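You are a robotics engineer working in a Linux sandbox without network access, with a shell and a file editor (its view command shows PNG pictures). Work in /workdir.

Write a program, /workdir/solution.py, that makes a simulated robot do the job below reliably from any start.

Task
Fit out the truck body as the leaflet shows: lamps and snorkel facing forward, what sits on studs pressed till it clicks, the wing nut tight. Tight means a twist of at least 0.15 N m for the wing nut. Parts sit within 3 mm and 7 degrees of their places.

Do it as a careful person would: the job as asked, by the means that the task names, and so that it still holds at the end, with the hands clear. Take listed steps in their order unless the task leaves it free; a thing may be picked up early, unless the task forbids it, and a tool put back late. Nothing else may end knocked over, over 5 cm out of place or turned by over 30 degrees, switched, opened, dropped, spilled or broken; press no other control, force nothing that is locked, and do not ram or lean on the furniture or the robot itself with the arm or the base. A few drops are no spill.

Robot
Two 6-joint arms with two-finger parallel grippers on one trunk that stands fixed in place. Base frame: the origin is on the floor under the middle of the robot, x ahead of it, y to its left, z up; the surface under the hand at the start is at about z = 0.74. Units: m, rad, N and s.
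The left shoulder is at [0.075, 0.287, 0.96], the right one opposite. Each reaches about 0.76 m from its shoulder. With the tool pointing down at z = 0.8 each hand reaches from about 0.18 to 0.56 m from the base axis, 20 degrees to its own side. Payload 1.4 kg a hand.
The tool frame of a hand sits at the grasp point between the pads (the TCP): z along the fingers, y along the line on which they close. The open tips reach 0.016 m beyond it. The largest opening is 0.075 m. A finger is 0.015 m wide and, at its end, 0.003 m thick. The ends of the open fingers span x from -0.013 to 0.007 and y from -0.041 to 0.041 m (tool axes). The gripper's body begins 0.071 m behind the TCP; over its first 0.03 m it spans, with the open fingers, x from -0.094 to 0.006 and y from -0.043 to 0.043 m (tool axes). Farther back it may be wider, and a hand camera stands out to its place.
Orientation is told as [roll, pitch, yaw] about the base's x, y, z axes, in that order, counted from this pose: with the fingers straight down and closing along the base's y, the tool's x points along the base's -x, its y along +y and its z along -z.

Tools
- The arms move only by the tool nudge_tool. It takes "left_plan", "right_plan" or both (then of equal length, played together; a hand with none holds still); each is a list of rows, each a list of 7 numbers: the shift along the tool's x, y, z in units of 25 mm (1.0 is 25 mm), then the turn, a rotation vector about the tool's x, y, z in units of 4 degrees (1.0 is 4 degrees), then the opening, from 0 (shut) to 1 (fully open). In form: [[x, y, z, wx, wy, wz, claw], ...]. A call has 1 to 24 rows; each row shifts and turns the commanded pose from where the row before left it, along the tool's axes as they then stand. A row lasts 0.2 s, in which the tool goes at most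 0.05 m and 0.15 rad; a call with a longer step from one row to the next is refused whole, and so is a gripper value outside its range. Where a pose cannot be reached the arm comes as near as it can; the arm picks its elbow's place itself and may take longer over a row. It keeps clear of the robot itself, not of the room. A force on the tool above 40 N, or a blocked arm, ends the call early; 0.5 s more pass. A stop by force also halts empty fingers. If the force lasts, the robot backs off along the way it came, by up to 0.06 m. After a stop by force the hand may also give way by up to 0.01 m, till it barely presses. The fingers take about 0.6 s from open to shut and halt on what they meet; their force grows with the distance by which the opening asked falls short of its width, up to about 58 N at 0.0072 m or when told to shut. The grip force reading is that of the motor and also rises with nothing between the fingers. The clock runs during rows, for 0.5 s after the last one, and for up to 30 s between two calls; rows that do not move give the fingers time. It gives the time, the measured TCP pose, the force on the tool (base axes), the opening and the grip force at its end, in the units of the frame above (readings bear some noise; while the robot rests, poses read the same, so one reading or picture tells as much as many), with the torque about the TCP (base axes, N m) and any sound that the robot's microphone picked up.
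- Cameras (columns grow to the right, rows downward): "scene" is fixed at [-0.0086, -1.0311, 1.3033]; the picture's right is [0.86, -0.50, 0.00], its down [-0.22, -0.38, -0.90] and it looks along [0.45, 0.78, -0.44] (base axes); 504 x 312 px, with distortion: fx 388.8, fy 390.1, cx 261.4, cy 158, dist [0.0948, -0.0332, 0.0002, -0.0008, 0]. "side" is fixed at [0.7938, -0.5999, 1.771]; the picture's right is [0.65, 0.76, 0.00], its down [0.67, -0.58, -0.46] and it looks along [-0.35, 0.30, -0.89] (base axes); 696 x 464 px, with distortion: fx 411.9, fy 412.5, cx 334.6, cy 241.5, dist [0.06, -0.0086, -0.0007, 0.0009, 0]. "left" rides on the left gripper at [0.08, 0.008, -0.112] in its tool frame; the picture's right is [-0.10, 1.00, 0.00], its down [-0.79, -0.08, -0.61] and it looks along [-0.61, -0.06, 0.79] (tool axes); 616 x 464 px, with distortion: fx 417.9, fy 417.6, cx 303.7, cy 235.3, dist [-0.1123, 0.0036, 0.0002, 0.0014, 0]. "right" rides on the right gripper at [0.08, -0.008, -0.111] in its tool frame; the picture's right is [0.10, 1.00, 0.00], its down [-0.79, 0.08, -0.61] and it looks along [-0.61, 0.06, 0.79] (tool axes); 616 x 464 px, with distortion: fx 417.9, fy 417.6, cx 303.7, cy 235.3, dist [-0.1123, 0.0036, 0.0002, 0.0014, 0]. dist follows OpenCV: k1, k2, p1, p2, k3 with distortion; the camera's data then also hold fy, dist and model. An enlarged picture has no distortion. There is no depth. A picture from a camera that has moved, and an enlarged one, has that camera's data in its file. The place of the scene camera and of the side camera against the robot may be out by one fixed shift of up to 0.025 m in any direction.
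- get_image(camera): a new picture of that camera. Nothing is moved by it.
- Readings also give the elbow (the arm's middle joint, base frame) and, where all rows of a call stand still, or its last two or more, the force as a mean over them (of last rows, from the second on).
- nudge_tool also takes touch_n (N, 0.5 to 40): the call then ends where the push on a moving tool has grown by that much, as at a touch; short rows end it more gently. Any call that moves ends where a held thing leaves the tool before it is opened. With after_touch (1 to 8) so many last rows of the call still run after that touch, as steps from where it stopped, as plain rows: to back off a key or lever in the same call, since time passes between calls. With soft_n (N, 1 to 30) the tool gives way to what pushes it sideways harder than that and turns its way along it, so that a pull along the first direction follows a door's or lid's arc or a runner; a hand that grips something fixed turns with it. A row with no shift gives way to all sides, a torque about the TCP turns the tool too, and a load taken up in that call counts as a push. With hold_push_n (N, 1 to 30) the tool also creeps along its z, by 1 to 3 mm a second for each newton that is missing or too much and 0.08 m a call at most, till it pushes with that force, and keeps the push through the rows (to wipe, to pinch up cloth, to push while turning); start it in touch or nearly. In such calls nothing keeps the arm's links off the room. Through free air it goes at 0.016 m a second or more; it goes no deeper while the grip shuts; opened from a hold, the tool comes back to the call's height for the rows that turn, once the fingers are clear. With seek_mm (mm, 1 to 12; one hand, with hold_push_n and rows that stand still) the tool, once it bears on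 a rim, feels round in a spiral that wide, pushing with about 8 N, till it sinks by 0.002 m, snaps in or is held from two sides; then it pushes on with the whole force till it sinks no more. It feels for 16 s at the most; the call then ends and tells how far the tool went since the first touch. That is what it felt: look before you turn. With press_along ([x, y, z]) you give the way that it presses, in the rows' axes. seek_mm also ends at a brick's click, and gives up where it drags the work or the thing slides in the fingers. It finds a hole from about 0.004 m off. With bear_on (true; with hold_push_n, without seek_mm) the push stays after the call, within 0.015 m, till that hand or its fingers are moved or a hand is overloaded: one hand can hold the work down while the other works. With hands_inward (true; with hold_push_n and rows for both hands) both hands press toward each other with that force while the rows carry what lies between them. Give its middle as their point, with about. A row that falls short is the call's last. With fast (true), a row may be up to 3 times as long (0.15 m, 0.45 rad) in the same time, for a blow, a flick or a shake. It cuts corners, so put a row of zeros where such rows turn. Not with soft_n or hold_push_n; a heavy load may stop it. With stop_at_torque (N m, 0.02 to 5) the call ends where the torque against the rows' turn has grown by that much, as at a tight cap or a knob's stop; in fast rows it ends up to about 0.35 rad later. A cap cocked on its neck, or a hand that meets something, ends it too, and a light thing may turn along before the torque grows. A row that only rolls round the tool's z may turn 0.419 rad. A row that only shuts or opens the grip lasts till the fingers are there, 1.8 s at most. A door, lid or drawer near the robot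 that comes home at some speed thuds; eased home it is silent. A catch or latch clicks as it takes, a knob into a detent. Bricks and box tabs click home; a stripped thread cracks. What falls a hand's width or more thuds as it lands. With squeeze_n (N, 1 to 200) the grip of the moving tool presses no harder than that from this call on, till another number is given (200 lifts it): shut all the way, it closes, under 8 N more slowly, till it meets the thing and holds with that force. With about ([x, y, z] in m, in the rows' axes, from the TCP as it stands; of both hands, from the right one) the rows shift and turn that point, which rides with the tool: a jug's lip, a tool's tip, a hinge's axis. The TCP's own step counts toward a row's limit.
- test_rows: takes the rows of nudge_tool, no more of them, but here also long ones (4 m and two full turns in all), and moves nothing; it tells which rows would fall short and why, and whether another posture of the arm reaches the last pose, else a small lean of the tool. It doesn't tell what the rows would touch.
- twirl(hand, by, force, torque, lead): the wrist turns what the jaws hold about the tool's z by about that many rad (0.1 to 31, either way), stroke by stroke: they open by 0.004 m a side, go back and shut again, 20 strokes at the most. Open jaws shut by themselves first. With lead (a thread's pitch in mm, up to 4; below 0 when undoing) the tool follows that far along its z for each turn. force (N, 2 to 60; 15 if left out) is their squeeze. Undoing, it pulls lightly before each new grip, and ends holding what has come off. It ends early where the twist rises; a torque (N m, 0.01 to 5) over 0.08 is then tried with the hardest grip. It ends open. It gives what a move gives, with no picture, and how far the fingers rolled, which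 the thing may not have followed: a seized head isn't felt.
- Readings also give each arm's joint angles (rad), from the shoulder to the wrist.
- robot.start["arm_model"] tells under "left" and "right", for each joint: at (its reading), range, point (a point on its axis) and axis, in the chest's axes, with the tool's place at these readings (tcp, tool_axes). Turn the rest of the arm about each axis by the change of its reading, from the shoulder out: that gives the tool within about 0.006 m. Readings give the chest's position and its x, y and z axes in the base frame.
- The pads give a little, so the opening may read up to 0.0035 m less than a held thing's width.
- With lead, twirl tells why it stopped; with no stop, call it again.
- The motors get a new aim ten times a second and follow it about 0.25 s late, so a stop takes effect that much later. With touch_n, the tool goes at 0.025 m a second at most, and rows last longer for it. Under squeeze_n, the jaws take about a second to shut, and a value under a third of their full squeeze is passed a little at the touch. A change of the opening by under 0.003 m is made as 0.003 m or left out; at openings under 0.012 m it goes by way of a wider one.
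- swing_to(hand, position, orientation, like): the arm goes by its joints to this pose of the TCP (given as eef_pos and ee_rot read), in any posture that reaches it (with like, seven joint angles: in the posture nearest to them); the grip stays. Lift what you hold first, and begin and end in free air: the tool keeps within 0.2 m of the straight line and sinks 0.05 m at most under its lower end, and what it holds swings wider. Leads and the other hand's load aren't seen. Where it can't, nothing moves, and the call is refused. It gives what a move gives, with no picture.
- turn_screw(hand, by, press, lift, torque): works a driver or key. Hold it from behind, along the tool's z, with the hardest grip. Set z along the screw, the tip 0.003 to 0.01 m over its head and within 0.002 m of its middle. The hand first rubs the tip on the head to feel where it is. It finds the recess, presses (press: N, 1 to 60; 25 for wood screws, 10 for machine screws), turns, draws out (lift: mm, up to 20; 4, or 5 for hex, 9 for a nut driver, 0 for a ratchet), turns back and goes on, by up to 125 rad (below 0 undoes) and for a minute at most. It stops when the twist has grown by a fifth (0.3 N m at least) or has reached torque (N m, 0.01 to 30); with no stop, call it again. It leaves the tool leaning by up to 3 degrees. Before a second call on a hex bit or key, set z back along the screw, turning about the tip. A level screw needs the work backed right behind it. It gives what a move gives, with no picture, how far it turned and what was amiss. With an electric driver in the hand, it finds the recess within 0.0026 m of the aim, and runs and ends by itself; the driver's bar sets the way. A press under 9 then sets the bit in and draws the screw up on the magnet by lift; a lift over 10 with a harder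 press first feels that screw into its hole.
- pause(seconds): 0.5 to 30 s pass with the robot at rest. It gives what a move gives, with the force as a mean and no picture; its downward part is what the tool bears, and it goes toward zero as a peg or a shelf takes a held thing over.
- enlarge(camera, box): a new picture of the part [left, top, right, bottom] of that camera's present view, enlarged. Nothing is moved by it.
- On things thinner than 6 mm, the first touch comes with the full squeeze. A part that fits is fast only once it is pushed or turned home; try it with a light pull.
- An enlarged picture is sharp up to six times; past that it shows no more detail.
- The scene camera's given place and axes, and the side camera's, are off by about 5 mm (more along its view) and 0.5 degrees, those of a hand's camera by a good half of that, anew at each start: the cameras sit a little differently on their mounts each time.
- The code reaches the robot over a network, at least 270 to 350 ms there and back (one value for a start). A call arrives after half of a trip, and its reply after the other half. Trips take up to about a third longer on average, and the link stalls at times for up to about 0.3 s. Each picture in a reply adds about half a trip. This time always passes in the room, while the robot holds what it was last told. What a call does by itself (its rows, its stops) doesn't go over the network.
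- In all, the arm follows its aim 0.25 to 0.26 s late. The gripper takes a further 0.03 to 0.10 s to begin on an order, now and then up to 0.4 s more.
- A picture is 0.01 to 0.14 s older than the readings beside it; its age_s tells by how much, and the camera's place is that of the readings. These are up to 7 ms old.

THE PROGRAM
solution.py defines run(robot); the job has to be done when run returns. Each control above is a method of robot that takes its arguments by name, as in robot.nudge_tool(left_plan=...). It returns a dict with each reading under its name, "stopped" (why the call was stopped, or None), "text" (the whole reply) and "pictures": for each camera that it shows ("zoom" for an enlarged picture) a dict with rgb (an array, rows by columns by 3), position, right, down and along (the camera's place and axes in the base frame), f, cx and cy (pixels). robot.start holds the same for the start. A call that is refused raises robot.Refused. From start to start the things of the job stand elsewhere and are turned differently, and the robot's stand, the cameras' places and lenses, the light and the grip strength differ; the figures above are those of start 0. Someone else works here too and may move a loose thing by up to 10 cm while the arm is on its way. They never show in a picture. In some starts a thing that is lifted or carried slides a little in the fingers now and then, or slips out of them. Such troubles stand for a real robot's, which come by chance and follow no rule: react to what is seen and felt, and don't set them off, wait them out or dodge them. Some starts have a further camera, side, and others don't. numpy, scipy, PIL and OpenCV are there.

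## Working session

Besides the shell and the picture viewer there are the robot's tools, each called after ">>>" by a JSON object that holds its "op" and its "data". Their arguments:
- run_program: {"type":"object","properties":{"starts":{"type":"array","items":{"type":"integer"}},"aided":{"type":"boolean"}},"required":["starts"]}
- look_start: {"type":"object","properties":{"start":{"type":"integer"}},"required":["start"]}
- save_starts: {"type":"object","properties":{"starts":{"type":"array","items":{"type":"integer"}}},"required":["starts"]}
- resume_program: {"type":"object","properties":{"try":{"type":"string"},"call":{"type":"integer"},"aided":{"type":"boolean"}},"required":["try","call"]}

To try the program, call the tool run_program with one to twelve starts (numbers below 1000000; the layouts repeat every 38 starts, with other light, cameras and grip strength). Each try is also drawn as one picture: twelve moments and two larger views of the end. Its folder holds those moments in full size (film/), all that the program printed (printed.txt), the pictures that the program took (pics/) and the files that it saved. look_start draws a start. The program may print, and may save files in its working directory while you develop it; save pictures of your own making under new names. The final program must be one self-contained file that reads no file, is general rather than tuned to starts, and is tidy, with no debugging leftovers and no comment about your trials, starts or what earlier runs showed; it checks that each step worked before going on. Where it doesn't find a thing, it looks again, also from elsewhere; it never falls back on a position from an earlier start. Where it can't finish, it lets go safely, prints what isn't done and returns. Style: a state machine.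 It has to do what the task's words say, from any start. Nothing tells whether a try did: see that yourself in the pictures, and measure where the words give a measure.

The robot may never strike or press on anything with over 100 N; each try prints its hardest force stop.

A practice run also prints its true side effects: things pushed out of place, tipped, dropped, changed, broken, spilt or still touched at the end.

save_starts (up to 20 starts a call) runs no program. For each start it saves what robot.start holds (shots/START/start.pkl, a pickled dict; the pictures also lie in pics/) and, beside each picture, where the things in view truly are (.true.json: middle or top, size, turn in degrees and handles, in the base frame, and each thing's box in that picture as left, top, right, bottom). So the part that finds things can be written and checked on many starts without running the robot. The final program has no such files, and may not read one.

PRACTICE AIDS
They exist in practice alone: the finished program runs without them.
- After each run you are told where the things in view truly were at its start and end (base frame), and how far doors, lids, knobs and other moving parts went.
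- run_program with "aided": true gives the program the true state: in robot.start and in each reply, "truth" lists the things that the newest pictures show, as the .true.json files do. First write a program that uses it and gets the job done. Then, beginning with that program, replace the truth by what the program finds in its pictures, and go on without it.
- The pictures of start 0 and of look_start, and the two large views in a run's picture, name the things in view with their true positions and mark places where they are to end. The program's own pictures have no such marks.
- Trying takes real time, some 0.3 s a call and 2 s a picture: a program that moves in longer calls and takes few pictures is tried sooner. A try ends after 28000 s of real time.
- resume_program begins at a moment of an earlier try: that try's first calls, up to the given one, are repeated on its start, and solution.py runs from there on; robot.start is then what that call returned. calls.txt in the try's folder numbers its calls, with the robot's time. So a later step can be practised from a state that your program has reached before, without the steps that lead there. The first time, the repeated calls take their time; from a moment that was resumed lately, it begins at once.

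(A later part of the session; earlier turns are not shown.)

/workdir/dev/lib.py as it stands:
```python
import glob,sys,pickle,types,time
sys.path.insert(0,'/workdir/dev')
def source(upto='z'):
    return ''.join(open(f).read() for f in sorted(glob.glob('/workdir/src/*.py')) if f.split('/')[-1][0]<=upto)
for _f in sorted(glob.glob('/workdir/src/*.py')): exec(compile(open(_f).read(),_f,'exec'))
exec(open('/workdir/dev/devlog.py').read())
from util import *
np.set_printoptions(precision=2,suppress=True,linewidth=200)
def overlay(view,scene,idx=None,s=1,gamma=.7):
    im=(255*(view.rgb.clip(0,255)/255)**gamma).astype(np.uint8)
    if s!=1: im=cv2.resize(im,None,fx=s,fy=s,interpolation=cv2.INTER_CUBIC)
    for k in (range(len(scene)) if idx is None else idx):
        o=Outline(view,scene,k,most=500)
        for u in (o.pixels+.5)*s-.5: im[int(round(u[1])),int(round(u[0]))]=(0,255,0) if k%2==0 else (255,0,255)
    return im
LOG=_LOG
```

```bash
cd /workdir; cat src/j_hands.py src/k_job.py
```

```text
# ---------------------------------------------------------------- taking, leaving and fitting things

TOUCH = 3.0   # N, with which a thing is set down or slid about
PRESS = 24.0  # N, with which it is pressed home
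TOW = 7.5     # N, with which the truck slides
LONGEST_TOW = np.array([0.025, 0.025, 0, 0, 0, 0.12])  # how much further the hand may aim when the truck lags
LONGEST_LEAD = 0.097  # an arm that trails its command by more counts as blocked


class Handler:
    def __init__(self, surveyor):
        self.surveyor, self.driver, self.world, self.random = surveyor, surveyor.driver, surveyor.world, surveyor.random

    def go(self, arm, *tools):
        """Travels to the first of some tool poses that is within reach."""
        postures, margins = arm.posture(np.array(tools))
        good = np.flatnonzero((margins > 0.03) | (margins == margins.max()) & (margins > 0))
        if not len(good):
            raise Trouble(f'the {arm.hand} arm cannot reach there')
        self.driver.travel(arm, postures[good[0]])

    def watch(self, arm, things, around=None, radius=0.0):
        return self.surveyor.look(self.world.cameras[arm.hand], things, around, radius)

    def sees(self, arm, thing, leeway=None):
        """Whether the hand's camera shows a thing where it should be, or within some leeway (mm, degrees). None if it is hidden."""
        things = [thing] + ([thing.parent] if isinstance(thing.parent, Thing) else [])
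        seen = self.watch(arm, things, thing.middle, max(1.5 * thing.solid.radius, 0.03)).get(thing)
        if seen is False and leeway is not None:
            self.world.doubt(thing, spread_about(thing.pose, thing.middle, *leeway))
            seen = self.watch(arm, things, thing.middle, 1.5 * thing.solid.radius + 0.02).get(thing)
        return seen

    def confirm(self, arm, thing, leeway=((3, 3, 0.5), (1, 1, 8))):
        if self.sees(arm, thing, leeway) is False:
            raise Astray(thing)

    def opening_for(self, thing, grasp):
        """As wide as the neighbours allow."""
        widers = np.array([6, 9, 13, 18, 24]) * MM
        rooms = clearance(placed(thing.pose, np.array([grasp.sweep(wider) for wider in widers])), self.world.obstacles(), TABLE_Z - MM, 0.01)
        return np.clip(grasp.width + widers[(rooms + 0.05 * widers).argmax()], 0.013, OPEN)

    def take(self, arm, thing, grasp):
        """Shuts the fingers on a thing."""
        def goal(back):
            return thing.pose @ grasp.tool @ shift(-back * Z)
        log('TAKE', thing.name, arm.hand, grasp.pinch.point, grasp.pinch.axis, 'lean', lean(goal(0)) / DEG, 'q', arm.posture(goal(0))[0])  # dev
        self.driver.grip(arm, self.opening_for(thing, grasp))
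        self.go(arm, goal(BACK_OFF))
        self.watch(arm, self.world.things)
        self.confirm(arm, thing)
        for back, within in ((0.017, 1.5 * MM), (0, 0.8 * MM)):
            self.driver.glide(arm, goal(back))
            self.confirm(arm, thing)
            self.driver.settle(arm, goal(back), yardstick(arm.pose, [carry(arm.pose, 0.012 * Z)], tilt=0.02), within, 5)
        self.driver.grip(arm, 0)
        log('  shut', arm.width / MM, 'of', grasp.width / MM, self.driver.reply[arm.hand + '_finger_force'], step_of(inv(goal(0)) @ arm.pose) * UNITS)  # dev
        if not -min(4.5 * MM, 0.7 * grasp.width) < arm.width - grasp.width < 3 * MM:
            self.world.doubt(thing, lying_spread(thing.solid, thing.pose, 5, 10))
            raise Trouble(f'the fingers missed the {thing.name}')
        arm.hold = arm.width

    def lift(self, arm, thing, grasp, height):
        """Lifts what the fingers have shut on, and sees how it lies in them."""
        self.world.hand_over(thing, arm)
        arm.held = thing
        about = adjoint(inv(thing.local) @ shift(carry(thing.local, np.multiply(grasp.pinch.point, MM))))
        self.world.doubt(thing, about @ spread_of((0.5, 3, 0.5), (3, 2, 3)) @ about.T)
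        self.world.fuse(arm, thing, inv(grasp.tool), inv(about @ spread_of((100, 0.4, 100), (4, 90, 4)) @ about.T))
        self.driver.glide(arm, shift(height * Z) @ arm.pose, free=False)
        self.check_hold(arm)
        log('  in hand', step_of(thing.local @ grasp.tool) * UNITS, np.sqrt(np.diag(self.world.spread_between(arm, thing))) * UNITS)  # dev

    def check_hold(self, arm):
        if arm.emptied or self.sees(arm, arm.held, (3, 8)) is False:
            raise Trouble(f'the {arm.held.name} is not in the fingers as it should be')

    def release(self, arm, parent):
        thing, arm.held = arm.held, None
        self.world.hand_over(thing, parent)
        self.world.doubt(thing, spread_of(1.2, 1.5))
        self.back_off(arm)

    def back_off(self, arm):
        self.driver.grip(arm, max(arm.width + 8 * MM, 0.013))
        self.driver.glide(arm, arm.pose @ shift(-BACK_OFF * Z), free=False)

    def tow(self, arm, truck, goal):
        """Slides the truck to a pose by the wall that the fingers have shut on."""
        hold, lead = inv(truck.pose) @ arm.pose, np.zeros(6)
        way = unit(goal[:3, 3] - truck.pose[:3, 3])
        for place in list(slide(truck.pose, goal, 0.015)) + [goal] * 2:
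            q, before = arm.posture(displaced(place, lead) @ hold)[0], arm.pose
            aim = q + arm.leads(q, np.sign(q - arm.q)) + self.driver.offsets(arm, TOW * way, truck.pose[:3, 3])
            self.driver.bear(arm, np.linspace(arm.aim, aim, 6)[1:])
            turn = heading_of(arm.pose @ inv(before))
            truck.local = shift((arm.pose - before)[:3, 3] * (1, 1, 0) + before[:3, 3]) @ pose(rot_z(turn)) @ shift(-before[:3, 3]) @ truck.local
            self.world.doubt(truck, spread_about(truck.pose, arm.pose[:3, 3], (2, 2, 0.2), (0.2, 0.2, 1.5)))
            if arm.emptied or self.watch(arm, [truck]).get(truck) is False:
                raise Astray(truck)
            miss = np.r_[(place - truck.pose)[:2, 3], 0, 0, 0, heading_of(place @ inv(truck.pose))]
            lead = (lead + 0.5 * miss).clip(-LONGEST_TOW, LONGEST_TOW)
            log('  tow', miss * UNITS, lead * UNITS, arm.force, truly(truck))  # dev
        self.ease(arm)
        self.back_off(arm)
        self.world.lay(truck)
        self.confirm(arm, truck)

    def bearings(self, arm, point):
        """How a point on the hand moves for a turn of the shoulder that lowers it, of the trunk, and of the wrist as it slides on."""
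        points, axes, _ = chain(arm.hand, arm.q)
        ways = np.cross(axes, point - points)
        wrist = np.sign(ways[3, 2])
        return ways[1], ways[0], wrist * (ways[3] - ways[1] * ways[3, 2] / ways[1, 2]), wrist

    def land(self, arm, point, drop, force=TOUCH):
        """Lowers a point on the hand by the shoulder till it bears on something."""
        shoulder = np.eye(6)[1]
        start = arm.q + arm.leads(arm.q, shoulder)
        touch = start - shoulder * max(drop, 0) / self.bearings(arm, point)[0][2]
        push = self.driver.offsets(arm, -force * Z, point)
        self.driver.bear(arm, [start, touch] + [touch + share * push for share in (0.25, 0.5, 0.75, 1, 1)])

    def ease(self, arm):
        """Takes all force off what the hand touches."""
        self.driver.play(arm, np.linspace(arm.aim, arm.q + arm.leads(arm.q, 0), 3)[1:])

    def put_down(self, arm, place):
        thing = arm.held

        def goal(height):
            return shift(height * Z) @ place @ inv(thing.local)
        log('PUT', thing.name, place[:3, 3], 'lean', lean(goal(0)) / DEG)  # dev
        self.go(arm, goal(0.04), goal(0.02))
        self.watch(arm, self.world.things)
        self.sees(arm, thing, (4, 12))
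        if arm.emptied:
            raise Trouble(f'the {thing.name} has slipped out of the fingers')
        self.driver.glide(arm, goal(0.005))
        corners = carry(thing.pose, thing.solid.corners)
        self.driver.settle(arm, goal(0.005), yardstick(arm.pose, [corners.mean(0)], 0.3 * np.eye(3), 0.05), 1.2 * MM, 3)
        corners = carry(thing.pose, thing.solid.corners)
        self.land(arm, carry(arm.pose, 0.01 * Z), corners[:, 2].min() - TABLE_Z, 2)
        log('  landed', (carry(thing.pose, thing.solid.corners)[:, 2].min() - TABLE_Z) / MM, step_of(inv(place) @ thing.pose) * UNITS)  # dev
        self.ease(arm)
        self.release(arm, None)
        self.world.lay(thing)
        self.confirm(arm, thing, ((5, 5, 0.3), (1, 1, 12)))

    def retreat(self, arm):
        """Gets a hand out into free air. What has slipped from it is lost."""
        if arm.held is not None and arm.emptied:
            self.world.lose(arm.held)
            arm.held = None
        if self.driver.room(arm, arm.q[None], self.driver.bulk(arm), self.world.obstacles(arm), False)[0] < 0.01:
            self.ease(arm)
            if arm.held is None and arm.opening == 0:
                self.driver.grip(arm, max(arm.width + 8 * MM, 0.013))
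            ways = [shift(0.025 * Z) @ arm.pose, arm.pose @ shift(-0.03 * Z)]
            self.driver.glide(arm, ways[arm.held is None], free=False)

    # -------- on the truck

    def pegs(self, thing):
        return carry(thing.pose, MM * np.array([(x, y, 0) for x, y in thing.kind.pegs]))

    def study(self, arm):
        """Looks closely at the held thing and at what is on the truck."""
        thing, truck = arm.held, self.world.named('truck')[0]
        things = [one for one in self.world.things if one is thing or one.rides_on(truck)]
        middle = carry(thing.pose, thing.solid.middle * (1, 1, 0.3))
        if self.watch(arm, things, middle, max(1.4 * thing.solid.radius, 0.05)).get(thing) is False:
            self.check_hold(arm)

    def approach(self, arm, base, seat):
        thing = arm.held
        tool = base.pose @ shift(thing.kind.entry * MM * Z) @ seat @ inv(thing.local)
        self.go(arm, *[shift(height * Z) @ tool for height in (0.04, 0.03, 0.02, 0.012)])
        self.world.doubt(thing, spread_of(0.3, 0.5))
        seen = self.watch(arm, self.world.things)
        if seen.get(self.world.named('truck')[0]) is False:
            raise Astray(self.world.named('truck')[0])
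        self.check_hold(arm)

    def hover(self, arm, base, seat, short, above=3.5 * MM):
        """Brings the held thing to where the shoulder alone will lower it onto its studs, or some way short of them."""
        thing = arm.held
        for attempt in range(4):
            down, _, onward, _ = self.bearings(arm, self.pegs(thing).mean(0))
            way = down / down[2]
            goal = shift(above * way - short * unit(onward)) @ base.pose @ shift(thing.kind.entry * MM * Z) @ seat @ inv(thing.local)
            rows = yardstick(arm.pose, self.pegs(thing), np.eye(3) - np.outer(way, Z) + 0.2 * np.outer(Z, Z), 0.025)
            miss = norm(rows @ step_of(inv(arm.pose) @ goal))
            log('  hover', miss / MM, step_of(inv(base.pose @ seat) @ thing.pose) * UNITS, np.sqrt(np.diag(self.world.spread_between(base, thing))) * UNITS)  # dev
            if attempt and miss < (0.6 + 0.3 * attempt) * MM:
                return
            if gap(arm.pose, goal)[0] > 6 * MM and attempt < 2:
                self.driver.glide(arm, goal)
            else:
                self.driver.settle(arm, goal, rows, 0.6 * MM, 5)
            self.study(arm)

    def feel(self, arm, centre, reach):
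        """Sweeps the held thing from side to side on top of its studs, creeping on. True once it has dropped onto them or is held by them."""
        point = first = self.pegs(arm.held).mean(0)
        drag, urge, swing, caught = 0.35 * TOUCH, 0.014, reach + 1.5 * MM, 0
        for side in SIDES * 6:
            _, sideways, onward, wrist = self.bearings(arm, point)
            across, q = side * unit(sideways), arm.q.copy()
            q[0] += side * ((centre - point) @ across + swing) / norm(sideways)
            q[3] += wrist * urge
            lead = self.driver.offsets(arm, drag * across, point).clip((-1, -1, -1, -1, -0.015, -0.01), (1, 1, 1, 1, 0.015, 0.01))
            aim = q + arm.leads(q, np.array([side, 1, 0, 0, 0, 0])) + lead + self.driver.offsets(arm, -TOUCH * Z, point)
            self.driver.bear(arm, [arm.aim + share * (aim - arm.aim) for share in (0.6, 0.75, 0.9, 1)])
            before, point = point, self.pegs(arm.held).mean(0)
            log('   feel', (point - centre) @ unit(sideways) / MM, (point - centre) @ unit(onward) / MM, 'drag', drag, 'urge', urge / MM, 'sunk', (first - point)[2] / MM)  # dev
            caught = (caught + 1) * (drag > 0.65 * TOUCH and (point - before) @ across < 5 * MM)
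            if first[2] - point[2] > 2.8 * MM or caught == 3:
                return True
            if (point - centre) @ unit(onward) > reach or abs((point - centre) @ across) > swing + 4 * MM:
                break
            drag = np.clip(drag + 0.1 * (swing - (point - centre) @ across) / MM, 0, 0.8 * TOUCH)
            urge = np.clip(urge + 0.8 * (0.8 * MM - (point - before) @ unit(onward)) / norm(onward), -0.02, 0.06)
        return False

    def press(self, arm, point):
        """Pushes straight down on a point, harder and harder till there is a click, and eases off again."""
        rest, each = arm.q + arm.leads(arm.q, np.eye(6)[1]), self.driver.offsets(arm, -Z, point)
        forces = np.linspace(0, 1.35 * PRESS, 60)
        leads = norm(forward(arm.hand, rest + forces[:, None] * each)[:, :3, 3] - arm.read[:3, 3], axis=1)
        most, clicks = np.interp(LONGEST_LEAD, leads, forces), self.driver.clicks
        for forces in ((0.25, 0.5, 0.7, 0.85, 1, 1), (1.1, 1.2, 1.35, 1.35)):
            going = self.driver.play(arm, [rest + min(share * PRESS, most) * each for share in forces])
            log('  press', min(forces[-1] * PRESS, most), 'F', arm.force, 'clicks', self.driver.clicks - clicks)  # dev
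            if self.driver.clicks > clicks or not going or most <= PRESS:
                break
        self.driver.play(arm, np.linspace(arm.aim, rest, 5)[1:])
        self.ease(arm)
        return self.driver.clicks > clicks

    def sink(self, arm, base, seat):
        """Lowers a thing that has found its holder or post to the bottom."""
        thing = arm.held
        for _ in range(4):
            height = (inv(base.pose @ seat) @ thing.pose)[2, 3]
            log('  sink', height / MM)  # dev
            if height < 2 * MM:
                return True
            if height > 6 * MM:
                self.driver.glide(arm, shift(-(height - 3 * MM) * Z) @ arm.pose, pace=0.006, free=False)
            self.land(arm, self.pegs(thing).mean(0), min(height, 4 * MM))
        return False

    def enter(self, arm, base, seat, attempt):
        """Sets the held thing on its studs, or in its holder, once. False if it stayed on top."""
        thing, entry = arm.held, arm.held.kind.entry * MM

        def height():
            return (inv(base.pose @ seat) @ thing.pose)[2, 3]
        self.hover(arm, base, seat, (0, 1, 2, 0, 3, -1)[attempt % 6] * MM)
        self.land(arm, self.pegs(thing).mean(0), height() - entry)
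        log('  landed', step_of(inv(base.pose @ seat) @ thing.pose) * UNITS, 'F', arm.force)  # dev
        return height() < entry - 3.2 * MM or self.feel(arm, (base.pose @ seat)[:3, 3], (2.5 + 0.3 * attempt) * MM) or height() < entry - 2.4 * MM

    def withdraw(self, arm, base, seat):
        rise = (arm.held.kind.entry + 7) * MM - (inv(base.pose @ seat) @ arm.held.pose)[2, 3]
        self.ease(arm)
        self.driver.glide(arm, shift(max(rise, 5 * MM) * Z) @ arm.pose, free=False)
        self.world.doubt(arm.held, spread_of(0.3, 0.7))
        self.study(arm)

    def poke(self, arm, thing, tool):
        """Presses a thing that sits on its studs home with the shut fingertips. True if it clicks."""
        def goal(height):
            return shift(height * Z) @ thing.pose @ tool
        log('POKE', thing.name, arm.hand, 'lean', lean(goal(0)) / DEG)  # dev
        self.driver.grip(arm, 0)
        self.go(arm, goal(0.03), goal(0.02))
        self.watch(arm, self.world.things)
        self.driver.glide(arm, goal(0.005))
        self.sees(arm, thing)
        tip = carry(arm.pose, 0.016 * Z)
        self.driver.settle(arm, goal(0.004), yardstick(arm.pose, [tip], np.diag((1, 1, 0.2))), 1.0 * MM, 5)
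        self.land(arm, carry(arm.pose, 0.016 * Z), (arm.pose - goal(0))[2, 3] + MM)
        clicked = self.press(arm, carry(arm.pose, 0.016 * Z))
        self.world.doubt(thing, spread_of(1, 1))
        self.driver.glide(arm, shift(0.025 * Z) @ arm.pose, free=False)
        return clicked


# ---------------------------------------------------------------- the job, as a state machine: each state returns the next

class Job:
    def __init__(self, robot, world):
        self.world, self.driver = world, Driver(robot, world)
        self.surveyor, self.planner = Surveyor(self.driver), Planner(world)
        self.hands = Handler(self.surveyor)
        self.fitted, self.failures = {}, collections.Counter()
        self.step = self.move = self.aim = self.berth = None
        self.clicked = False

    def run(self, state):
        while state is not None:
            try:
                state = state()
            except Trouble as trouble:
                log('TROUBLE', state.__name__, trouble)  # dev
                self.failures[self.step] += 1
                if self.aim is not None and not isinstance(trouble, Astray):
                    self.planner.shunned.append((self.move.arm, self.aim @ self.move.grasp.tool))
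                self.aim = None
                if isinstance(trouble, Astray):
                    self.world.lose(trouble.thing)
                state = self.recover if self.failures[self.step] < 8 else None

    @property
    def truck(self):
        if not self.world.named('truck'):
            raise Trouble('the truck was not found')
        return self.world.named('truck')[0]

    def survey(self):
        self.surveyor.survey()
        return self.choose

    def choose(self):
        keep(self)  # dev
        left = [step for step in JOB if step not in self.fitted and self.failures[step] < 3]
        if not left:
            return self.tidy
        self.step = 'berth'
        if self.berth is None:
            self.berth = self.planner.berth(self.truck)
            log('BERTH', self.truck.pose[:2, 3], self.berth[:2, 3], [thing.name for thing in self.planner.blockers(self.truck, self.berth)])  # dev
        if apart(self.truck.pose, self.berth, 0.025, 6 * DEG) and self.failures[self.step] < 5:
            return self.clear
        self.step, self.planner.reserved = left[0], []
        things = [thing for thing in self.world.named(self.step.name) if thing not in self.fitted.values()]
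        if not things:
            raise Trouble(f'no {self.step.name} was found')
        self.move = self.planner.bring(things, seats_of(self.step), self.world.named(self.step.base)[0])
        return self.fetch

    def clear(self):
        """Takes the next thing out of the truck's way, or else goes on to tow it."""
        self.planner.reserved = self.planner.lane(self.truck, self.berth)
        for thing in self.planner.blockers(self.truck, self.berth):
            with contextlib.suppress(Trouble):
                self.move = self.planner.aside(thing, self.berth)
                return self.fetch
        return self.tow

    def tow(self):
        self.move = move = self.planner.tow(self.truck, self.berth)
        self.aim = move.thing.pose
        self.hands.take(move.arm, move.thing, move.grasp)
        self.hands.tow(move.arm, move.thing, move.place)
        return self.choose

    def tidy(self):
        """Brings the truck, and then the pallet, back to where they stood."""
        self.step, self.berth, self.planner.reserved = 'tidy', shift(-0.015 * X) @ self.truck.home, []
        if apart(self.truck.pose, self.truck.home, 0.038, 20 * DEG):
            return self.tow
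        for pallet in self.world.named('pallet'):
            if all(apart(pallet.pose, home, 0.035, 20 * DEG) for home in pallet.home @ pallet.kind.twins):
                self.move = self.planner.bring([pallet], shift(-0.01 * X) @ pallet.home @ pallet.kind.twins)
                return self.fetch
        return None

    def fetch(self):
        move = self.move
        rise = 0.02 + (move.thing.parent is not None) * move.thing.kind.entry * MM
        self.world.relabel(move.thing, move.twin)
        self.aim = move.thing.pose
        self.hands.take(move.arm, move.thing, move.grasp)
        self.hands.lift(move.arm, move.thing, move.grasp, rise)
        return self.put_down if move.base is None else self.fit

    def put_down(self):
        self.aim = self.move.place
        self.hands.put_down(self.move.arm, self.move.place)
        return self.choose

    def fit(self):
        arm, thing, base, seat = self.move.arm, self.move.thing, self.move.base, self.move.place
        log('FIT', thing.name, arm.hand, 'lean', lean(base.pose @ seat @ inv(thing.local)) / DEG, 'q', arm.posture(base.pose @ seat @ inv(thing.local))[0])  # dev
        self.aim, self.clicked, presses = base.pose @ seat, False, 0
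        self.hands.approach(arm, base, seat)
        for attempt in range(8):
            if self.hands.enter(arm, base, seat, attempt):
                if thing.name == 'rack':
                    break
                if thing.kind.crown is None:
                    if self.hands.sink(arm, base, seat):
                        break
                else:
                    self.clicked, presses = self.hands.press(arm, self.hands.pegs(thing).mean(0)), presses + 1
                    if self.clicked or presses == 3:
                        break
            self.hands.withdraw(arm, base, seat)
        else:
            raise Trouble(f'the {thing.name} did not go into its place')
        log('ENTERED', thing.name, attempt)  # dev
        self.hands.ease(arm)
        self.hands.release(arm, base)
        return self.check

    def check(self):
        arm, thing, base, seat = self.move.arm, self.move.thing, self.move.base, self.move.place
        seen = self.hands.sees(arm, thing, (2, 4))
        log('LEFT', thing.name, seen, self.clicked, step_of(inv(seat) @ thing.local) * UNITS, truly(thing))  # dev
        self.aim = None
        for _ in range(3):
            if thing.kind.crown is None or self.clicked:
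                break
            presser, tool = self.planner.poke(thing)
            self.clicked = self.hands.poke(presser, thing, tool)
            self.planner.shunned.append((presser, thing.pose @ tool))
            seen = self.hands.sees(presser, thing, (2, 4))
            log('LEFT', thing.name, seen, self.clicked, step_of(inv(seat) @ thing.local) * UNITS, truly(thing))  # dev
        if thing.kind.crown is not None and not self.clicked:
            raise Trouble(f'the {thing.name} did not click')
        self.world.fuse(base, thing, seat, inv(spread_of(0.6, 0.5)))
        self.fitted[self.step] = thing
        return self.choose

    def recover(self):
        for arm in self.world.arms.values():
            self.hands.retreat(arm)
            if arm.held is not None:
                self.hands.put_down(arm, self.planner.way_out(arm, self.move.grasp.pinch))
        return self.search

    def search(self):
        if self.surveyor.missing():
            self.surveyor.search()
        return self.choose


def run(robot):
    job = Job(robot, World(robot.start))
    job.run(job.survey)
```

```bash
cd /workdir; cat src/f_world.py; cat dev/dry.py dev/devlog.py
```

```text
# ---------------------------------------------------------------- what is where: one Kalman filter over arms, cameras and things

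PALM = Shape(palm())
FINGERS = [Shape([(corners * (1, side, 1), paint, edges) for corners, paint, edges in finger()]) for side in SIDES]


def spread_of(position, angle):
    """A covariance from standard deviations in mm and degrees."""
    return np.diag(np.r_[np.broadcast_to(position, 3) * MM, np.broadcast_to(angle, 3) * DEG] ** 2)


def spread_about(place, point, position, angle):
    """The same for turns about a point and along the world's axes, told in the axes of a pose."""
    change = adjoint(inv(place) @ shift(point))
    return change @ spread_of(position, angle) @ change.T


def resting(solid, rotation, spot, height=TABLE_Z):
    """The pose in which a solid lies on a level top with its middle over a spot."""
    return pose(rotation, np.r_[spot[:2] - (rotation @ solid.middle)[:2], height - (solid.corners @ rotation[2]).min()])


def settled(kind, place, height=TABLE_Z):
    """The nearest pose in which a thing can lie."""
    options = [(rest, place @ twin) for rest in kind.lies for twin in kind.twins]
    rest, turned = max(options, key=lambda option: option[0][2] @ option[1][2, :3])
    turn = turned[:3, :3] @ rest.T
    rotation = rot_z(np.arctan2(turn[1, 0] - turn[0, 1], turn[0, 0] + turn[1, 1])) @ rest @ turned[:3, :3].T @ place[:3, :3]
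    return resting(kind.solid, rotation, carry(place, kind.solid.middle), height)


def lying_spread(solid, place, position, yaw, tilt=0.3):
    return spread_about(place, carry(place, solid.middle), (position, position, 0.2), (tilt, tilt, yaw))


class Frame:
    """An uncertain pose that rides on a parent: an arm, another frame, or the world (None)."""

    def __init__(self, world, parent, local, spread):
        self.parent, self.local, self.slots = parent, local, world.claim(self, spread)

    def correct(self, step):
        self.local = self.local @ pose_of(step)

    @property
    def pose(self):
        return self.local if self.parent is None else self.parent.pose @ self.local

    def slopes(self, size):
        slopes = np.zeros((6, size)) if self.parent is None else adjoint(inv(self.local)) @ self.parent.slopes(size)
        slopes[:, self.slots] += np.eye(6)
        return slopes


class Thing(Frame):
    def __init__(self, world, name, local, spread):
        super().__init__(world, None, local, spread)
        self.name, self.kind, self.solid = name, KINDS[name], KINDS[name].solid
        self.home = local
        world.things.append(self)

    @property
    def middle(self):
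        return carry(self.pose, self.solid.middle)

    def rides_on(self, frame):
        return self is frame or self.parent is frame or (isinstance(self.parent, Thing) and self.parent.rides_on(frame))


class Camera(Frame):
    def __init__(self, world, name, picture, arm):
        self.name, self.gain, self.lens = name, None, {key: picture[key] for key in ('f', 'cx', 'cy')}
        self.size = np.array(np.shape(picture['rgb'])[1::-1])
        self.given = camera_pose(picture) if arm is None else inv(arm.read) @ camera_pose(picture)
        super().__init__(world, arm, self.given, spread_of(16, 0.6) if arm is None else spread_of(2.5, 0.3))

    def view(self, picture):
        view = View(picture, self.gain)
        view.camera, self.gain = self, view.gain
        view.offset = inv(self.given if self.parent is None else self.parent.read @ self.given) @ camera_pose(picture)
        return view

    def pixels(self, points):
        return points[..., :2] / np.maximum(points[..., 2:], 1e-3) * self.lens['f'] + (self.lens['cx'], self.lens['cy'])


class Arm:
    """An arm's readings, and how its tool truly lies off them: by joint offsets, play, a tilt, a shift and a wandering rest."""
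    DOUBTS = np.r_[0.012, 0.012, 0.02, 0.03, 0.03, 0.03, [0.0015] * 6, [0.004] * 3, [0.018] * 3, [0.0013] * 3, [0.004] * 3]

    def __init__(self, world, hand, reply):
        self.hand, self.errors, self.slots = hand, np.zeros(len(self.DOUBTS)), world.claim(self, np.diag(self.DOUBTS ** 2))
        self.q, self.play = read_posture(reply, hand), np.zeros(6)
        self.aim, self.learnt, self.opening, self.adrift = self.q, np.zeros((2, 6)), OPEN, True
        self.held, self.hold = None, 0.0
        self.note(reply)

    def note(self, reply):
        """Takes in the readings and tells how far the joints went."""
        self.read, self.width = read_pose(reply, self.hand), reply[self.hand + '_width']
        self.force = np.array(reply.get(self.hand + '_mean force', reply[self.hand + '_ft_force']))
        self.moment = np.array(reply[self.hand + '_moment'])
        before, self.q = self.q, read_posture(reply, self.hand)
        self.play = (self.play + (self.q - before) / 0.002).clip(-1, 1)
        return norm(self.q - before)

    @property
    def emptied(self):
        return self.width < 0.3 * self.hold

    def leads(self, q, ways):
        """How far each joint's aim must lead to move it one way (1, -1) against its friction, or to leave it at ease (0)."""
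        reach = UPPER_ARM * np.sin(q[1]) + FOREARM * np.sin(q[1] + q[2] - BEND)
        friction = np.array([0.006, max(0.074 * reach - 0.006, 0.006), 0.013, 0.017, 0.017, 0.012])
        return ways * friction + ((1 + ways) * self.learnt[0] + (1 - ways) * self.learnt[1]) / 2

    def learn(self, wanted, ways):
        self.learnt += 0.35 * np.array([ways > 0, ways < 0]) * (wanted - self.q).clip(-0.015, 0.015)
        self.learnt = 0.97 * self.learnt.clip(-0.04, 0.04)

    def correct(self, step):
        self.errors = self.errors + step

    def effects(self, q):
        """The tool's pose as read, and the shift and turn (world axes) that each error gives it."""
        points, axes, tool = chain(self.hand, q)
        joints = np.concatenate([np.cross(axes, tool[..., None, :3, 3] - points), axes], -1)
        plain = np.broadcast_to(np.eye(6), joints.shape)
        return tool, np.concatenate([joints, joints * self.play[:, None], plain, plain], -2)

    def tool(self, q):
        tool, effects = self.effects(q)
        return displaced(tool, self.errors @ effects)

    def posture(self, tool):
        """The readings at which the tool truly has this pose, and their distance from the joints' limits."""
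        q, margin = backward(self.hand, tool)
        for _ in range(3):
            q, margin = backward(self.hand, displaced(tool, -self.errors @ self.effects(q)[1]))
        return q, margin

    @property
    def pose(self):
        return self.tool(self.q)

    def slopes(self, size):
        slopes = np.zeros((6, size))
        slopes[:, self.slots] = adjoint(pose(self.pose[:3, :3].T)) @ self.effects(self.q)[1].T
        return slopes

    def balls(self):
        return np.vstack([placed(self.pose, hand_balls(self.width)), link_balls(self.hand, self.q)])


def displaced(tools, steps):
    spins = Rotation.from_rotvec(steps[..., 3:].reshape(-1, 3)).as_matrix().reshape(steps.shape[:-1] + (3, 3))
    return poses(spins @ tools[..., :3, :3], tools[..., :3, 3] + steps[..., :3])


class World:
    def __init__(self, start):
        self.spread, self.owners, self.things, self.lost = np.zeros((0, 0)), [], [], []
        self.arms = {hand: Arm(self, hand, start) for hand in HANDS}
        self.cameras = {name: Camera(self, name, picture, self.arms.get(name)) for name, picture in start['pictures'].items()}
        self.grid, self.under_hands = None, [arm.read[:3, 3] for arm in self.arms.values()]

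    def claim(self, owner, spread):
        first = len(self.spread)
        self.spread = block_diag(self.spread, spread)
        self.owners.append(owner)
        return slice(first, len(self.spread))

    def note(self, reply):
        for arm in self.arms.values():
            kept, rest = np.exp(-arm.note(reply) / 0.6), slice(arm.slots.stop - 6, arm.slots.stop)
            arm.errors[-6:] *= kept
            self.spread[rest] *= kept
            self.spread[:, rest] *= kept
            self.spread[rest, rest] += (1 - kept ** 2) * np.diag(arm.DOUBTS[-6:] ** 2)

    def doubt(self, frame, spread):
        self.spread[frame.slots, frame.slots] += spread

    def put(self, frame, parent, local, spread):
        """Forgets what was known of a frame and places it anew."""
        frame.parent, frame.local = parent, local
        self.spread[frame.slots], self.spread[:, frame.slots] = 0, 0
        self.doubt(frame, spread)

    def relabel(self, thing, twin):
        """Turns a thing's axes to others in which it is the same."""
        change, thing.local = adjoint(inv(twin)), thing.local @ twin
        self.spread[thing.slots] = change @ self.spread[thing.slots]
        self.spread[:, thing.slots] = self.spread[:, thing.slots] @ change.T

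    def lay(self, thing):
        """Takes a thing to have come to rest on the table."""
        place = settled(thing.kind, thing.pose)
        self.put(thing, None, place, lying_spread(thing.solid, place, 2.5, 3, thing.kind.wobble))

    def lose(self, thing):
        """Leaves a thing, and what rides on it, out of account till it is found again."""
        self.hand_over(thing, None)
        self.lost += [one for one in self.things if one.rides_on(thing)]
        self.things = [one for one in self.things if one not in self.lost]

    def admit(self, name, place, spread):
        """A thing that has been found, for the first time or again."""
        known = [thing for thing in self.lost if thing.name == name and thing.parent is None]
        if not known:
            return Thing(self, name, place, spread)
        self.put(known[0], None, place, spread)
        self.things += [one for one in self.lost if one.rides_on(known[0])]
        self.lost = [one for one in self.lost if one not in self.things]
        return known[0]

    def between(self, base, frame):
        """The pose of a frame in another, and its slopes with all that is uncertain."""
        size = len(self.spread)
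        if base is None:
            return frame.pose, frame.slopes(size)
        place = inv(base.pose) @ frame.pose
        return place, frame.slopes(size) - adjoint(inv(place)) @ base.slopes(size)

    def spread_between(self, base, frame):
        slopes = self.between(base, frame)[1]
        return slopes @ self.spread @ slopes.T

    def hand_over(self, frame, parent):
        """Lets a frame ride on another parent from now on."""
        frame.local, slopes = self.between(parent, frame)
        frame.parent = parent
        self.spread[frame.slots] = slopes @ self.spread
        self.spread[:, frame.slots] = self.spread @ slopes.T

    def fuse(self, base, frame, measured, information, pull=np.zeros(6)):
        """Takes in a measurement of a frame's pose in another."""
        total = np.zeros(len(self.spread))
        for _ in range(3):
            place, slopes = self.between(base, frame)
            shared = self.spread @ slopes.T
            gain = shared @ inv(np.eye(6) + information @ slopes @ shared)
            step = gain @ (information @ (slopes @ total - step_of(inv(measured) @ place)) + pull) - total
            total += step
            for owner in self.owners:
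                owner.correct(step[owner.slots])
        self.spread -= gain @ information @ shared.T
        self.spread = (self.spread + self.spread.T) / 2

    def obstacles(self, *left_out):
        things = self.things + [thing for thing in self.lost if thing.name == 'truck' or thing.parent is not None]
        solids = [(thing.solid, thing.pose) for thing in things if not any(thing.rides_on(frame) for frame in left_out)]
        return solids + [(KINDS['stand'].solid, np.eye(4))]

    def named(self, name):
        return [thing for thing in self.things if thing.name == name]

    # -------- pictures

    def scene(self, eye):
        """The things, then each hand's palm and two fingers, then the robot's stand, as a camera at this pose has them."""
        scene = [(thing.solid, thing.pose) for thing in self.things]
        for arm in self.arms.values():
            tool = arm.pose
            scene += [(PALM, tool)] + [(shape, tool @ shift(side * Y * arm.width / 2)) for shape, side in zip(FINGERS, SIDES)]
        return [(shape, inv(eye) @ place) for shape, place in scene] + [(KINDS['stand'].solid, inv(eye))]

    def expose(self, view):
        """Evens out the camera's exposure by the paints that the view should show."""
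        eye = view.camera.pose @ view.offset
        pixels = view.size * (np.indices((24, 24)).reshape(2, -1).T + 0.5) / 24
        rays = view.rays(pixels)
        _, which, _, paint, _ = cast(self.scene(eye), rays)
        spots = on_plane(inv(eye) @ shift(TABLE_Z * Z), rays)[:, :2]
        known = np.where(which < 0, (np.abs(spots - (0.5, -0.1)) < (0.25, 0.55)).all(1), which < len(self.things))
        weights = known / PAINT_SPREADS[paint, 0] ** 2 * np.where(PAINT_TONES[paint, 0] > 5, 1, 0.2)
        if known.sum() > 40:
            ratios = (np.exp(PAINT_TONES[paint, 0]) - 42) / (view.colours(pixels).sum(1) + 3)
            order = ratios.argsort()
            view.brighten(np.clip(ratios[order[np.searchsorted(weights[order].cumsum(), 0.4 * weights.sum())]], 0.5, 1.5))
            view.factor = ratios[order[np.searchsorted(weights[order].cumsum(), 0.4 * weights.sum())]]  # dev

    def accept(self, view, frame, match, floor, offset=np.eye(4)):
        """Fuses a match in a view, allowing for the faults of the model."""
        soften, change = inv(np.eye(6) + match.information @ floor), adjoint(inv(offset))
        self.fuse(view.camera, frame, view.offset @ match.place @ inv(offset),
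                  change.T @ soften @ match.information @ change, change.T @ soften @ match.pull)

    def see_grid(self, view):
        eye, floor = view.camera.pose @ view.offset, spread_of(0.2, 0.03)
        if self.grid is None:
            match = GridMatch(view, inv(eye) @ shift((0.45, 0, TABLE_Z)), spread_of((300, 300, 15), (4, 4, 30)), self.scene(eye))
            if match.quality < 0.5 or match.length < 100:
                return False
            found = eye @ match.place
            self.grid = Frame(self, None, pose(rot_z(vector_of(found[:3, :3])[2]), (*found[:2, 3], TABLE_Z)), spread_of((100, 100, 0), (0, 0, 20)))
        else:
            spread = self.spread_between(view.camera, self.grid) + spread_of(0.5, 0.1)
            match = GridMatch(view, inv(eye) @ self.grid.pose, spread, self.scene(eye))
            log('   grid', view.camera.name, match.quality, match.length, getattr(match, 'surprise', 0))  # dev
            if match.quality < 0.5 or match.length < 80 or match.surprise > 35:
                return False
            if max(spread[0, 0], spread[1, 1]) > (0.2 * PITCH) ** 2:  # one line may be taken for the next
                floor = spread_of((500, 500, 0.2), 0.03)
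        self.accept(view, self.grid, match, floor)
        return True

    def see_fingers(self, view):
        """Sets a hand's camera right against the fingers that it shows."""
< truncated lines 312-323 >
...None if it is out of sight."""
        scene, index = self.scene(view.camera.pose @ view.offset), self.things.index(thing)
        outline = Outline(view, scene, index, 150)
        if len(outline) < 12:
            return None
        middle = outline.points.mean(0)
        flaw = 0.25 * MM / norm(outline.points.std(0))  # by this share the part of it that is in view may differ from its model
        sight = np.r_[middle - inv(scene[index][1])[:3, 3], 0, 0, 0]
        floor = spread_about(np.eye(4), middle, 0.15, np.hypot(0.05, flaw / DEG)) + flaw ** 2 * np.outer(sight, sight)
        spread = self.spread_between(view.camera, thing) + floor
        slopes = outline.slopes(view, scene[index][1])[1]
        wide = np.einsum('ni,ij,nj->n', slopes, spread, slopes).mean() > 2.5 ** 2
        guesses = [None] + ([search(view, scene, index, spread)[0]] if wide else [])
        match = max((Match(view, scene, index, spread, guess) for guess in guesses), key=lambda match: match.quality - 0.005 * match.surprise)
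        log('   see', view.camera.name, thing.name, 'wide' * int(wide), match.quality, match.length / MM, match.surprise, step_of(inv(scene[index][1]) @ match.place) * UNITS)  # dev
        if match.length < min(1.2 * thing.solid.radius, 0.1):
            return None
        if match.quality < least or match.surprise > 30:
            return False
        self.accept(view, thing, match, floor)
        return True
exec(open('/workdir/dev/lib.py').read())
import os;os.chdir('/workdir/tmp');LOG['file']=open('/dev/null','w');LOG['cases']=False
LAY=pickle.load(open('/workdir/L.pkl','rb'))
START=pickle.load(open('/workdir/shots/0/start.pkl','rb'))
def layout(i,seed=None):
    W=World(START)
    for n,p in LAY[i]: Thing(W,n,p,spread_of(1,1))
    if seed is not None:
        rng=np.random.default_rng(seed*100+i)
        for a in W.arms.values(): a.errors[:-6]=(rng.normal(size=len(a.DOUBTS))*a.DOUBTS)[:-6]
    return W


# ---- a dry run: the real job with ideal motion and no pictures
EV=[]
def keep(job,tag=''): 
    if LOG['t']>9000: raise SystemExit
    job.last=freeze(job) if globals().get('FREEZE') else None
def truly(t): return ''
def _move(self,arm,postures,free=True):
    P=np.array(postures);W=self.world;job=self.job
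    if len(P):
        if slack(P).min()<-0.035: log('LIMIT',arm.hand,slack(P).min());EV.append('limit')
        P=P.clip(LOWEST,HIGHEST)
        balls=self.bulk(arm);n=len(hand_balls(0))
        obs=[t for t in W.things if not t.rides_on(arm)]
        for t in obs:
            own=job.move is not None and t is job.move.thing and arm.opening==0
            c=clearance(placed(arm.tool(P),balls[:n]),[(t.solid,t.pose)],0).min() if not own else 1
            c2=clearance(placed(arm.tool(P),balls[n:]),[(t.solid,t.pose)],0).min() if len(balls)>n and not getattr(self,'seating',0) else 1
            if c<-0.0008 or c2<-0.0025: log('HIT',arm.hand,t.name,c/MM,c2/MM);EV.append('hit:'+t.name)
        if shyness(forward(arm.hand,P)).min()<-0.004: log('SHY',shyness(forward(arm.hand,P)).min()/MM);EV.append('shy')
        if self.elbow_room(arm,P,balls).min()<-0.01: log('ARMS',self.elbow_room(arm,P,balls).min()/MM);EV.append('arms')
        arm.q=arm.aim=P[-1];arm.read=forward(arm.hand,arm.q);LOG['t']+=.2*len(P)+1.5
Driver.move=_move
Driver.anchor=lambda self,arm:None
def _play(self,arm,aims,**o): return True
Driver.play=_play
def _grip(self,arm,opening):
    arm.opening=min(opening,OPEN);arm.width=arm.opening if opening>0 else 0 if getattr(self,'poking',0) else self.job.move.grasp.width;LOG['t']+=1.5
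Driver.grip=_grip
def jump(driver,arm,tool):
    q,m=arm.posture(tool);driver.move(arm,[q])
def _settle(self,arm,goal,rows,within,tries=8): jump(self,arm,goal);LOG['t']+=4
Driver.settle=_settle
def _look(self,camera,things,around=None,radius=0): LOG['t']+=1;return {t:True for t in things}
Surveyor.look=_look
Surveyor.survey=lambda self:None
Surveyor.search=lambda self:None
World.fuse=lambda *a,**k:None
def _land(self,arm,point,drop,force=0): jump(self.driver,arm,shift(-drop*Z)@arm.pose)
Handler.land=_land
def _enter(self,arm,base,seat,attempt):
    self.hover(arm,base,seat,0);self.driver.seating=1;jump(self.driver,arm,base.pose@seat@inv(arm.held.local));self.driver.seating=0;return True
Handler.enter=_enter
Handler.press=lambda self,arm,point:True
def _poke(self,arm,thing,tool):
    self.driver.poking=1;self.driver.grip(arm,0);self.driver.poking=0
    self.go(arm,*[shift(h*Z)@thing.pose@tool for h in (.03,.02)]);self.driver.glide(arm,thing.pose@tool);self.driver.glide(arm,shift(.025*Z)@arm.pose,free=False);return True
Handler.poke=_poke
def _tow(self,arm,truck,goal):
    hold=inv(truck.pose)@arm.pose
    for p in slide(truck.pose,goal,.015):
        truck.local=p;jump(self.driver,arm,p@hold)
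        for t in self.world.things:
            if t.parent is None and t is not truck and clearance(placed(t.pose,t.solid.balls),[(truck.solid,p)],0)<0: EV.append('bulldoze:'+t.name)
    EV.append('tow');self.back_off(arm)
Handler.tow=_tow
_log=log
def log(*a):
    if a[0] in('TROUBLE',): EV.append(f'[{a[1]}: {a[2]}]')
    if a[0]=='PUT': EV.append('put:'+a[1])
    if a[0]=='PLAN' and len(a)>5: LOG['worst']=max(LOG.get('worst',(0,'')),(round(min(a[5]-a[7],99),1),a[1]))
    if a[0]=='BERTH': EV.append(f'{a[1]}->{a[2]}')
    _log(*a)
_route=Driver.route
def route2(self,arm,goal):
    r=_route(self,arm,goal)
    if r is None:
        LOG['nr']=LOG.get('nr',0)+1
        open(f'/workdir/tmp/nr_{LOG["id"]}_{LOG["nr"]}.z','wb').write(freeze((self.world,arm.hand,goal)))
    return r
Driver.route=route2
def dry(i,seed):
    LOG['id']=f'{i}_{seed}';LOG['nr']=0
    EV.clear();LOG['t']=0;LOG['worst']=(0,'');LOG['file']=open(f'/workdir/tmp/dry{i}_{seed}.txt','w',buffering=1);t0=time.time()
    job=Job(types.SimpleNamespace(start={}),layout(i,seed));job.driver.job=job;job.driver.reply={'left_finger_force':0,'right_finger_force':0}
    try: job.run(job.survey)
    except SystemExit: pass
    ev=[f'{k}{"*"+str(n) if n>1 else ""}' for k,n in collections.Counter(e for e in EV if not e.startswith('put:')).items()]
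    print(i,'OK ' if len(job.fitted)==17 and not sum(job.failures.values()) else 'BAD',len(job.fitted),f'{time.time()-t0:.0f}s t{LOG["t"]:.0f} puts',sum(e.startswith('put:') for e in EV),'P'*('put:pallet' in EV),LOG['worst'][1],LOG['worst'][0],' '.join(ev),flush=True)
    return job
if __name__=='__main__':
    for a in sys.argv[2:]:
        for i in range(int(a.split('-')[0]),int(a.split('-')[-1])+1): dry(i,int(sys.argv[1]))


# ---- development aids
import pickle, time
UNITS = np.r_[[1e3] * 3, [1 / DEG] * 3]
_LOG = {'file': None, 'trace': [], 't': 0.0, 'calls': 0}


def log(*items):
    def fmt(v):
        if isinstance(v, (float, np.floating)): return f'{v:.2f}'
        if isinstance(v, np.ndarray): return '[' + ' '.join(f'{x:.2f}' if abs(x) < 100 and x != round(x) else f'{x:.0f}' for x in v.ravel()) + ']'
        return str(v)
    if _LOG['file'] is None: _LOG['file'] = open('log.txt', 'w', buffering=1)
    print(f"{_LOG['t']:6.1f}", *map(fmt, items), file=_LOG['file'])


def trace(driver, control, arguments):
    r = driver.reply; _LOG['t'] = r['time_s']
    _LOG['trace'].append({'control': control, 't': r['time_s'], 'hand': arguments.get('hand') or ('left' if 'left_plan' in arguments else 'right'),
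                          **{h: (a.q.copy(), a.aim.copy(), a.learnt.copy(), a.force.copy(), a.width) for h, a in driver.world.arms.items()}})
    known = ('time_s', 'left', 'right', 'chest', 'stops so far')
    extra = [l for l in r['text'].split('\n') if not l.startswith(known)]
    if extra or r['stopped']: log('  !!', control, r['stopped'], extra)


def snap(world, view, things=None, name=None):
    if not _LOG.get('snap', True): return
    scene = world.scene(view.camera.pose @ view.offset)
    im = (255 * (view.rgb.clip(0, 255) / 255) ** .7).astype(np.uint8)
    for k, t in enumerate(world.things):
        if things is None or t in things:
            for u in Outline(view, scene, k, 300).pixels: im[int(round(u[1])), int(round(u[0]))] = (255, 0, 255) if t.parent in world.arms.values() else (0, 255, 0)
    if name is None:
        _LOG['calls'] += 1; name = f"v{_LOG['calls']:03d}_{int(_LOG['t'])}_{view.camera.name}.jpg"; log('   ->', name)
    if name: cv2.imwrite(name, im[..., ::-1], [1, 85])
    if name and globals().get('DUMP', True):
        arm = view.camera.parent
        pickle.dump(dict(pic={**view.picture, 'rgb': cv2.imencode('.jpg', np.ascontiguousarray(view.picture['rgb']), [1, 97])[1]}, C=view.camera.pose, rel=view.offset, gain=view.gain,
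                         mount=view.camera.local, hand=arm and arm.hand, w=arm and arm.width, grid=world.grid and world.grid.pose, truth=_LOG.get('truth'), t=_LOG['t'], q=arm and arm.q,
                         arms={h: (a.pose, a.width) for h, a in world.arms.items()},
                         things=[(t.slots.start, t.name, t.pose, 'held' if isinstance(t.parent, Arm) else t.parent and t.parent.slots.start) for t in world.things]), open(name[:-3] + 'pk', 'wb'))
    return im


import io, zlib, base64, os


class _P(pickle.Pickler):
    def persistent_id(self, o):
        if isinstance(o, type) and globals().get(o.__name__) is o: return ('class', o.__name__)
        if isinstance(o, Kind): return ('kind', next(n for n, k in KINDS.items() if k is o))
        if isinstance(o, Counted): return ('robot', 0)
        if isinstance(o, Pinch):
            for n, k in KINDS.items():
                for i, pinch in enumerate(k.pinches):
                    if pinch is o: return ('pinch', n, i)
        if isinstance(o, Solid): return ('solid', next(n for n, k in KINDS.items() if k.__dict__.get('solid') is o))


class _U(pickle.Unpickler):
    def persistent_load(self, p):
        if p[0] == 'robot': return _LOG.get('robot')
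        if p[0] == 'pinch': return KINDS[p[1]].pinches[p[2]]
        return globals()[p[1]] if p[0] == 'class' else KINDS[p[1]] if p[0] == 'kind' else KINDS[p[1]].solid


def _rebuild(cls):


def freeze(o):
    f = io.BytesIO(); _P(f, 4).dump(o); return zlib.compress(f.getvalue(), 1)


def thaw(b):
    return _U(io.BytesIO(zlib.decompress(b))).load()


def keep_case(tag, world, view=None, **info):
    if not _LOG.get('cases', True): return
    _LOG['case'] = _LOG.get('case', 0) + 1
    v = view and (view.camera.name, {**view.picture, 'rgb': cv2.imencode('.jpg', np.ascontiguousarray(view.picture['rgb']), [1, 97])[1]})
    open(f"c{_LOG['case']:03d}_{tag}.z", 'wb').write(freeze((world, v, info)))
    log('   case', _LOG['case'])


def load_case(path):
    world, v, info = thaw(open(path, 'rb').read())
    view = v and world.cameras[v[0]].view({**v[1], 'rgb': cv2.imdecode(v[1]['rgb'], 1)})
    return world, view, info


class Counted:
    """The robot, with its calls counted."""
    def __init__(self, robot): self.robot, self.start, self.Refused, self.count = robot, robot.start, robot.Refused, 0
    def __getattr__(self, name):
        def call(**arguments):
            self.count += 1; r = getattr(self.robot, name)(**arguments); _LOG['t'] = r.get('time_s', _LOG['t']); _LOG['truth'] = r.get('truth', _LOG.get('truth')); return r
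        return call


TRUE = {'truck': 'truck body', 'rack': 'roof rack', 'lamp': 'spot lamp', 'board': 'recovery board', 'case': 'cargo case', 'cooler': 'cool box',
        'extinguisher': 'model extinguisher', 'tyre': 'spare tyre', 'nut': 'wing nut'}


def truly(thing):
    """The true middle less the believed one (mm), and what else the truth tells."""
    t = _LOG.get('truth') or []
    t = [e for e in (t['things'] if isinstance(t, dict) else t) if e['name'] == TRUE.get(thing.name, thing.name) and 'centre' in e]
    if not t: return 'TRUE -'
    e = min(t, key=lambda e: norm(thing.middle - e['centre']))
    return f"TRUE {((e['centre'] - thing.middle) / MM).round(1).tolist()} c {e['centre']} yaw {e['yaw']} tilt {e['tilt']} z {e['foot_top_z']}"


def checkpoint(driver, tag, extra=None):
    n = getattr(driver.robot, 'count', 0)
    open(f'k{n:04d}_{tag.replace(" ", "")}.z', 'wb').write(freeze((driver.world, n, extra))); log('== checkpoint', n, tag)


def begin(robot):
    robot = Counted(robot); extra = None
    if 'RESUME' in globals():
        world, robot.count, extra = thaw(base64.b64decode(RESUME))
    else: world = World(robot.start)
    for a in world.arms.values(): a.__dict__.setdefault('learnt', np.zeros((2, 6)))
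    driver = Driver(robot, world); surveyor = Surveyor(driver)
    return world, driver, surveyor, extra


def guarded(function, world):
    import traceback
    t0 = time.process_time()
    try: function()
    except Exception: print(traceback.format_exc()[-700:]); log(traceback.format_exc())
    print('t', _LOG['t'], 'cpu', round(time.process_time() - t0), 'pics', _LOG['calls'])
    pickle.dump([(t.name, t.pose) for t in world.things], open('world.pkl', 'wb')); pickle.dump(_LOG['trace'], open('trace.pkl', 'wb'))


def keep(job, tag=''):
    n = getattr(job.driver.robot, 'count', 0)
    job.driver.reply = {k: v for k, v in job.driver.reply.items() if k not in ('pictures', 'truth')}
    open(f'j{n:04d}_{len(job.fitted)}{tag}.z', 'wb').write(freeze((job, n))); log('== keep', n, len(job.fitted), tag)
    if len(job.fitted) >= globals().get('UNTIL', 99) or sum(job.failures.values()) >= globals().get('FAILS', 99): raise SystemExit


def run(robot):
    import traceback
    robot = _LOG['robot'] = Counted(robot); t0 = time.process_time()
    if 'RESUME' in globals():
        got = thaw(base64.b64decode(RESUME))
        if len(got) == 3: job, robot.count = Job(robot, got[0]), got[1]
        else: job, robot.count = got
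        fresh = Job(robot, job.world)
        for a, b in ((job, fresh), (job.driver, fresh.driver), (job.planner, fresh.planner), (job.surveyor, fresh.surveyor), (job.hands, fresh.hands), (job.world, World(robot.start))):
            for k, v in b.__dict__.items(): a.__dict__.setdefault(k, v)
        for a in job.world.arms.values(): a.__dict__.setdefault('learnt', np.zeros((2, 6))); a.__dict__.setdefault('hold', 0)
        job.hands.surveyor, job.hands.driver, job.surveyor.driver = job.surveyor, job.driver, job.driver
        if not isinstance(job.planner.shunned, list): job.planner.shunned = []
        job.failures.clear()
        state = getattr(job, globals().get('STATE', 'choose'))
    else: job = Job(robot, World(robot.start)); state = job.survey
    try:
        if 'hook' in globals(): state = hook(job) or state
        job.run(state)
    except SystemExit: pass
    except Exception: print(traceback.format_exc()[-600:]); log(traceback.format_exc())
    print('t', _LOG['t'], 'cpu', round(time.process_time() - t0), 'pics', _LOG['calls'], 'fitted', len(job.fitted), 'failures', sum(job.failures.values()))
    pickle.dump([(t.name, t.pose) for t in job.world.things], open('world.pkl', 'wb')); pickle.dump(_LOG['trace'], open('trace.pkl', 'wb'))
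```

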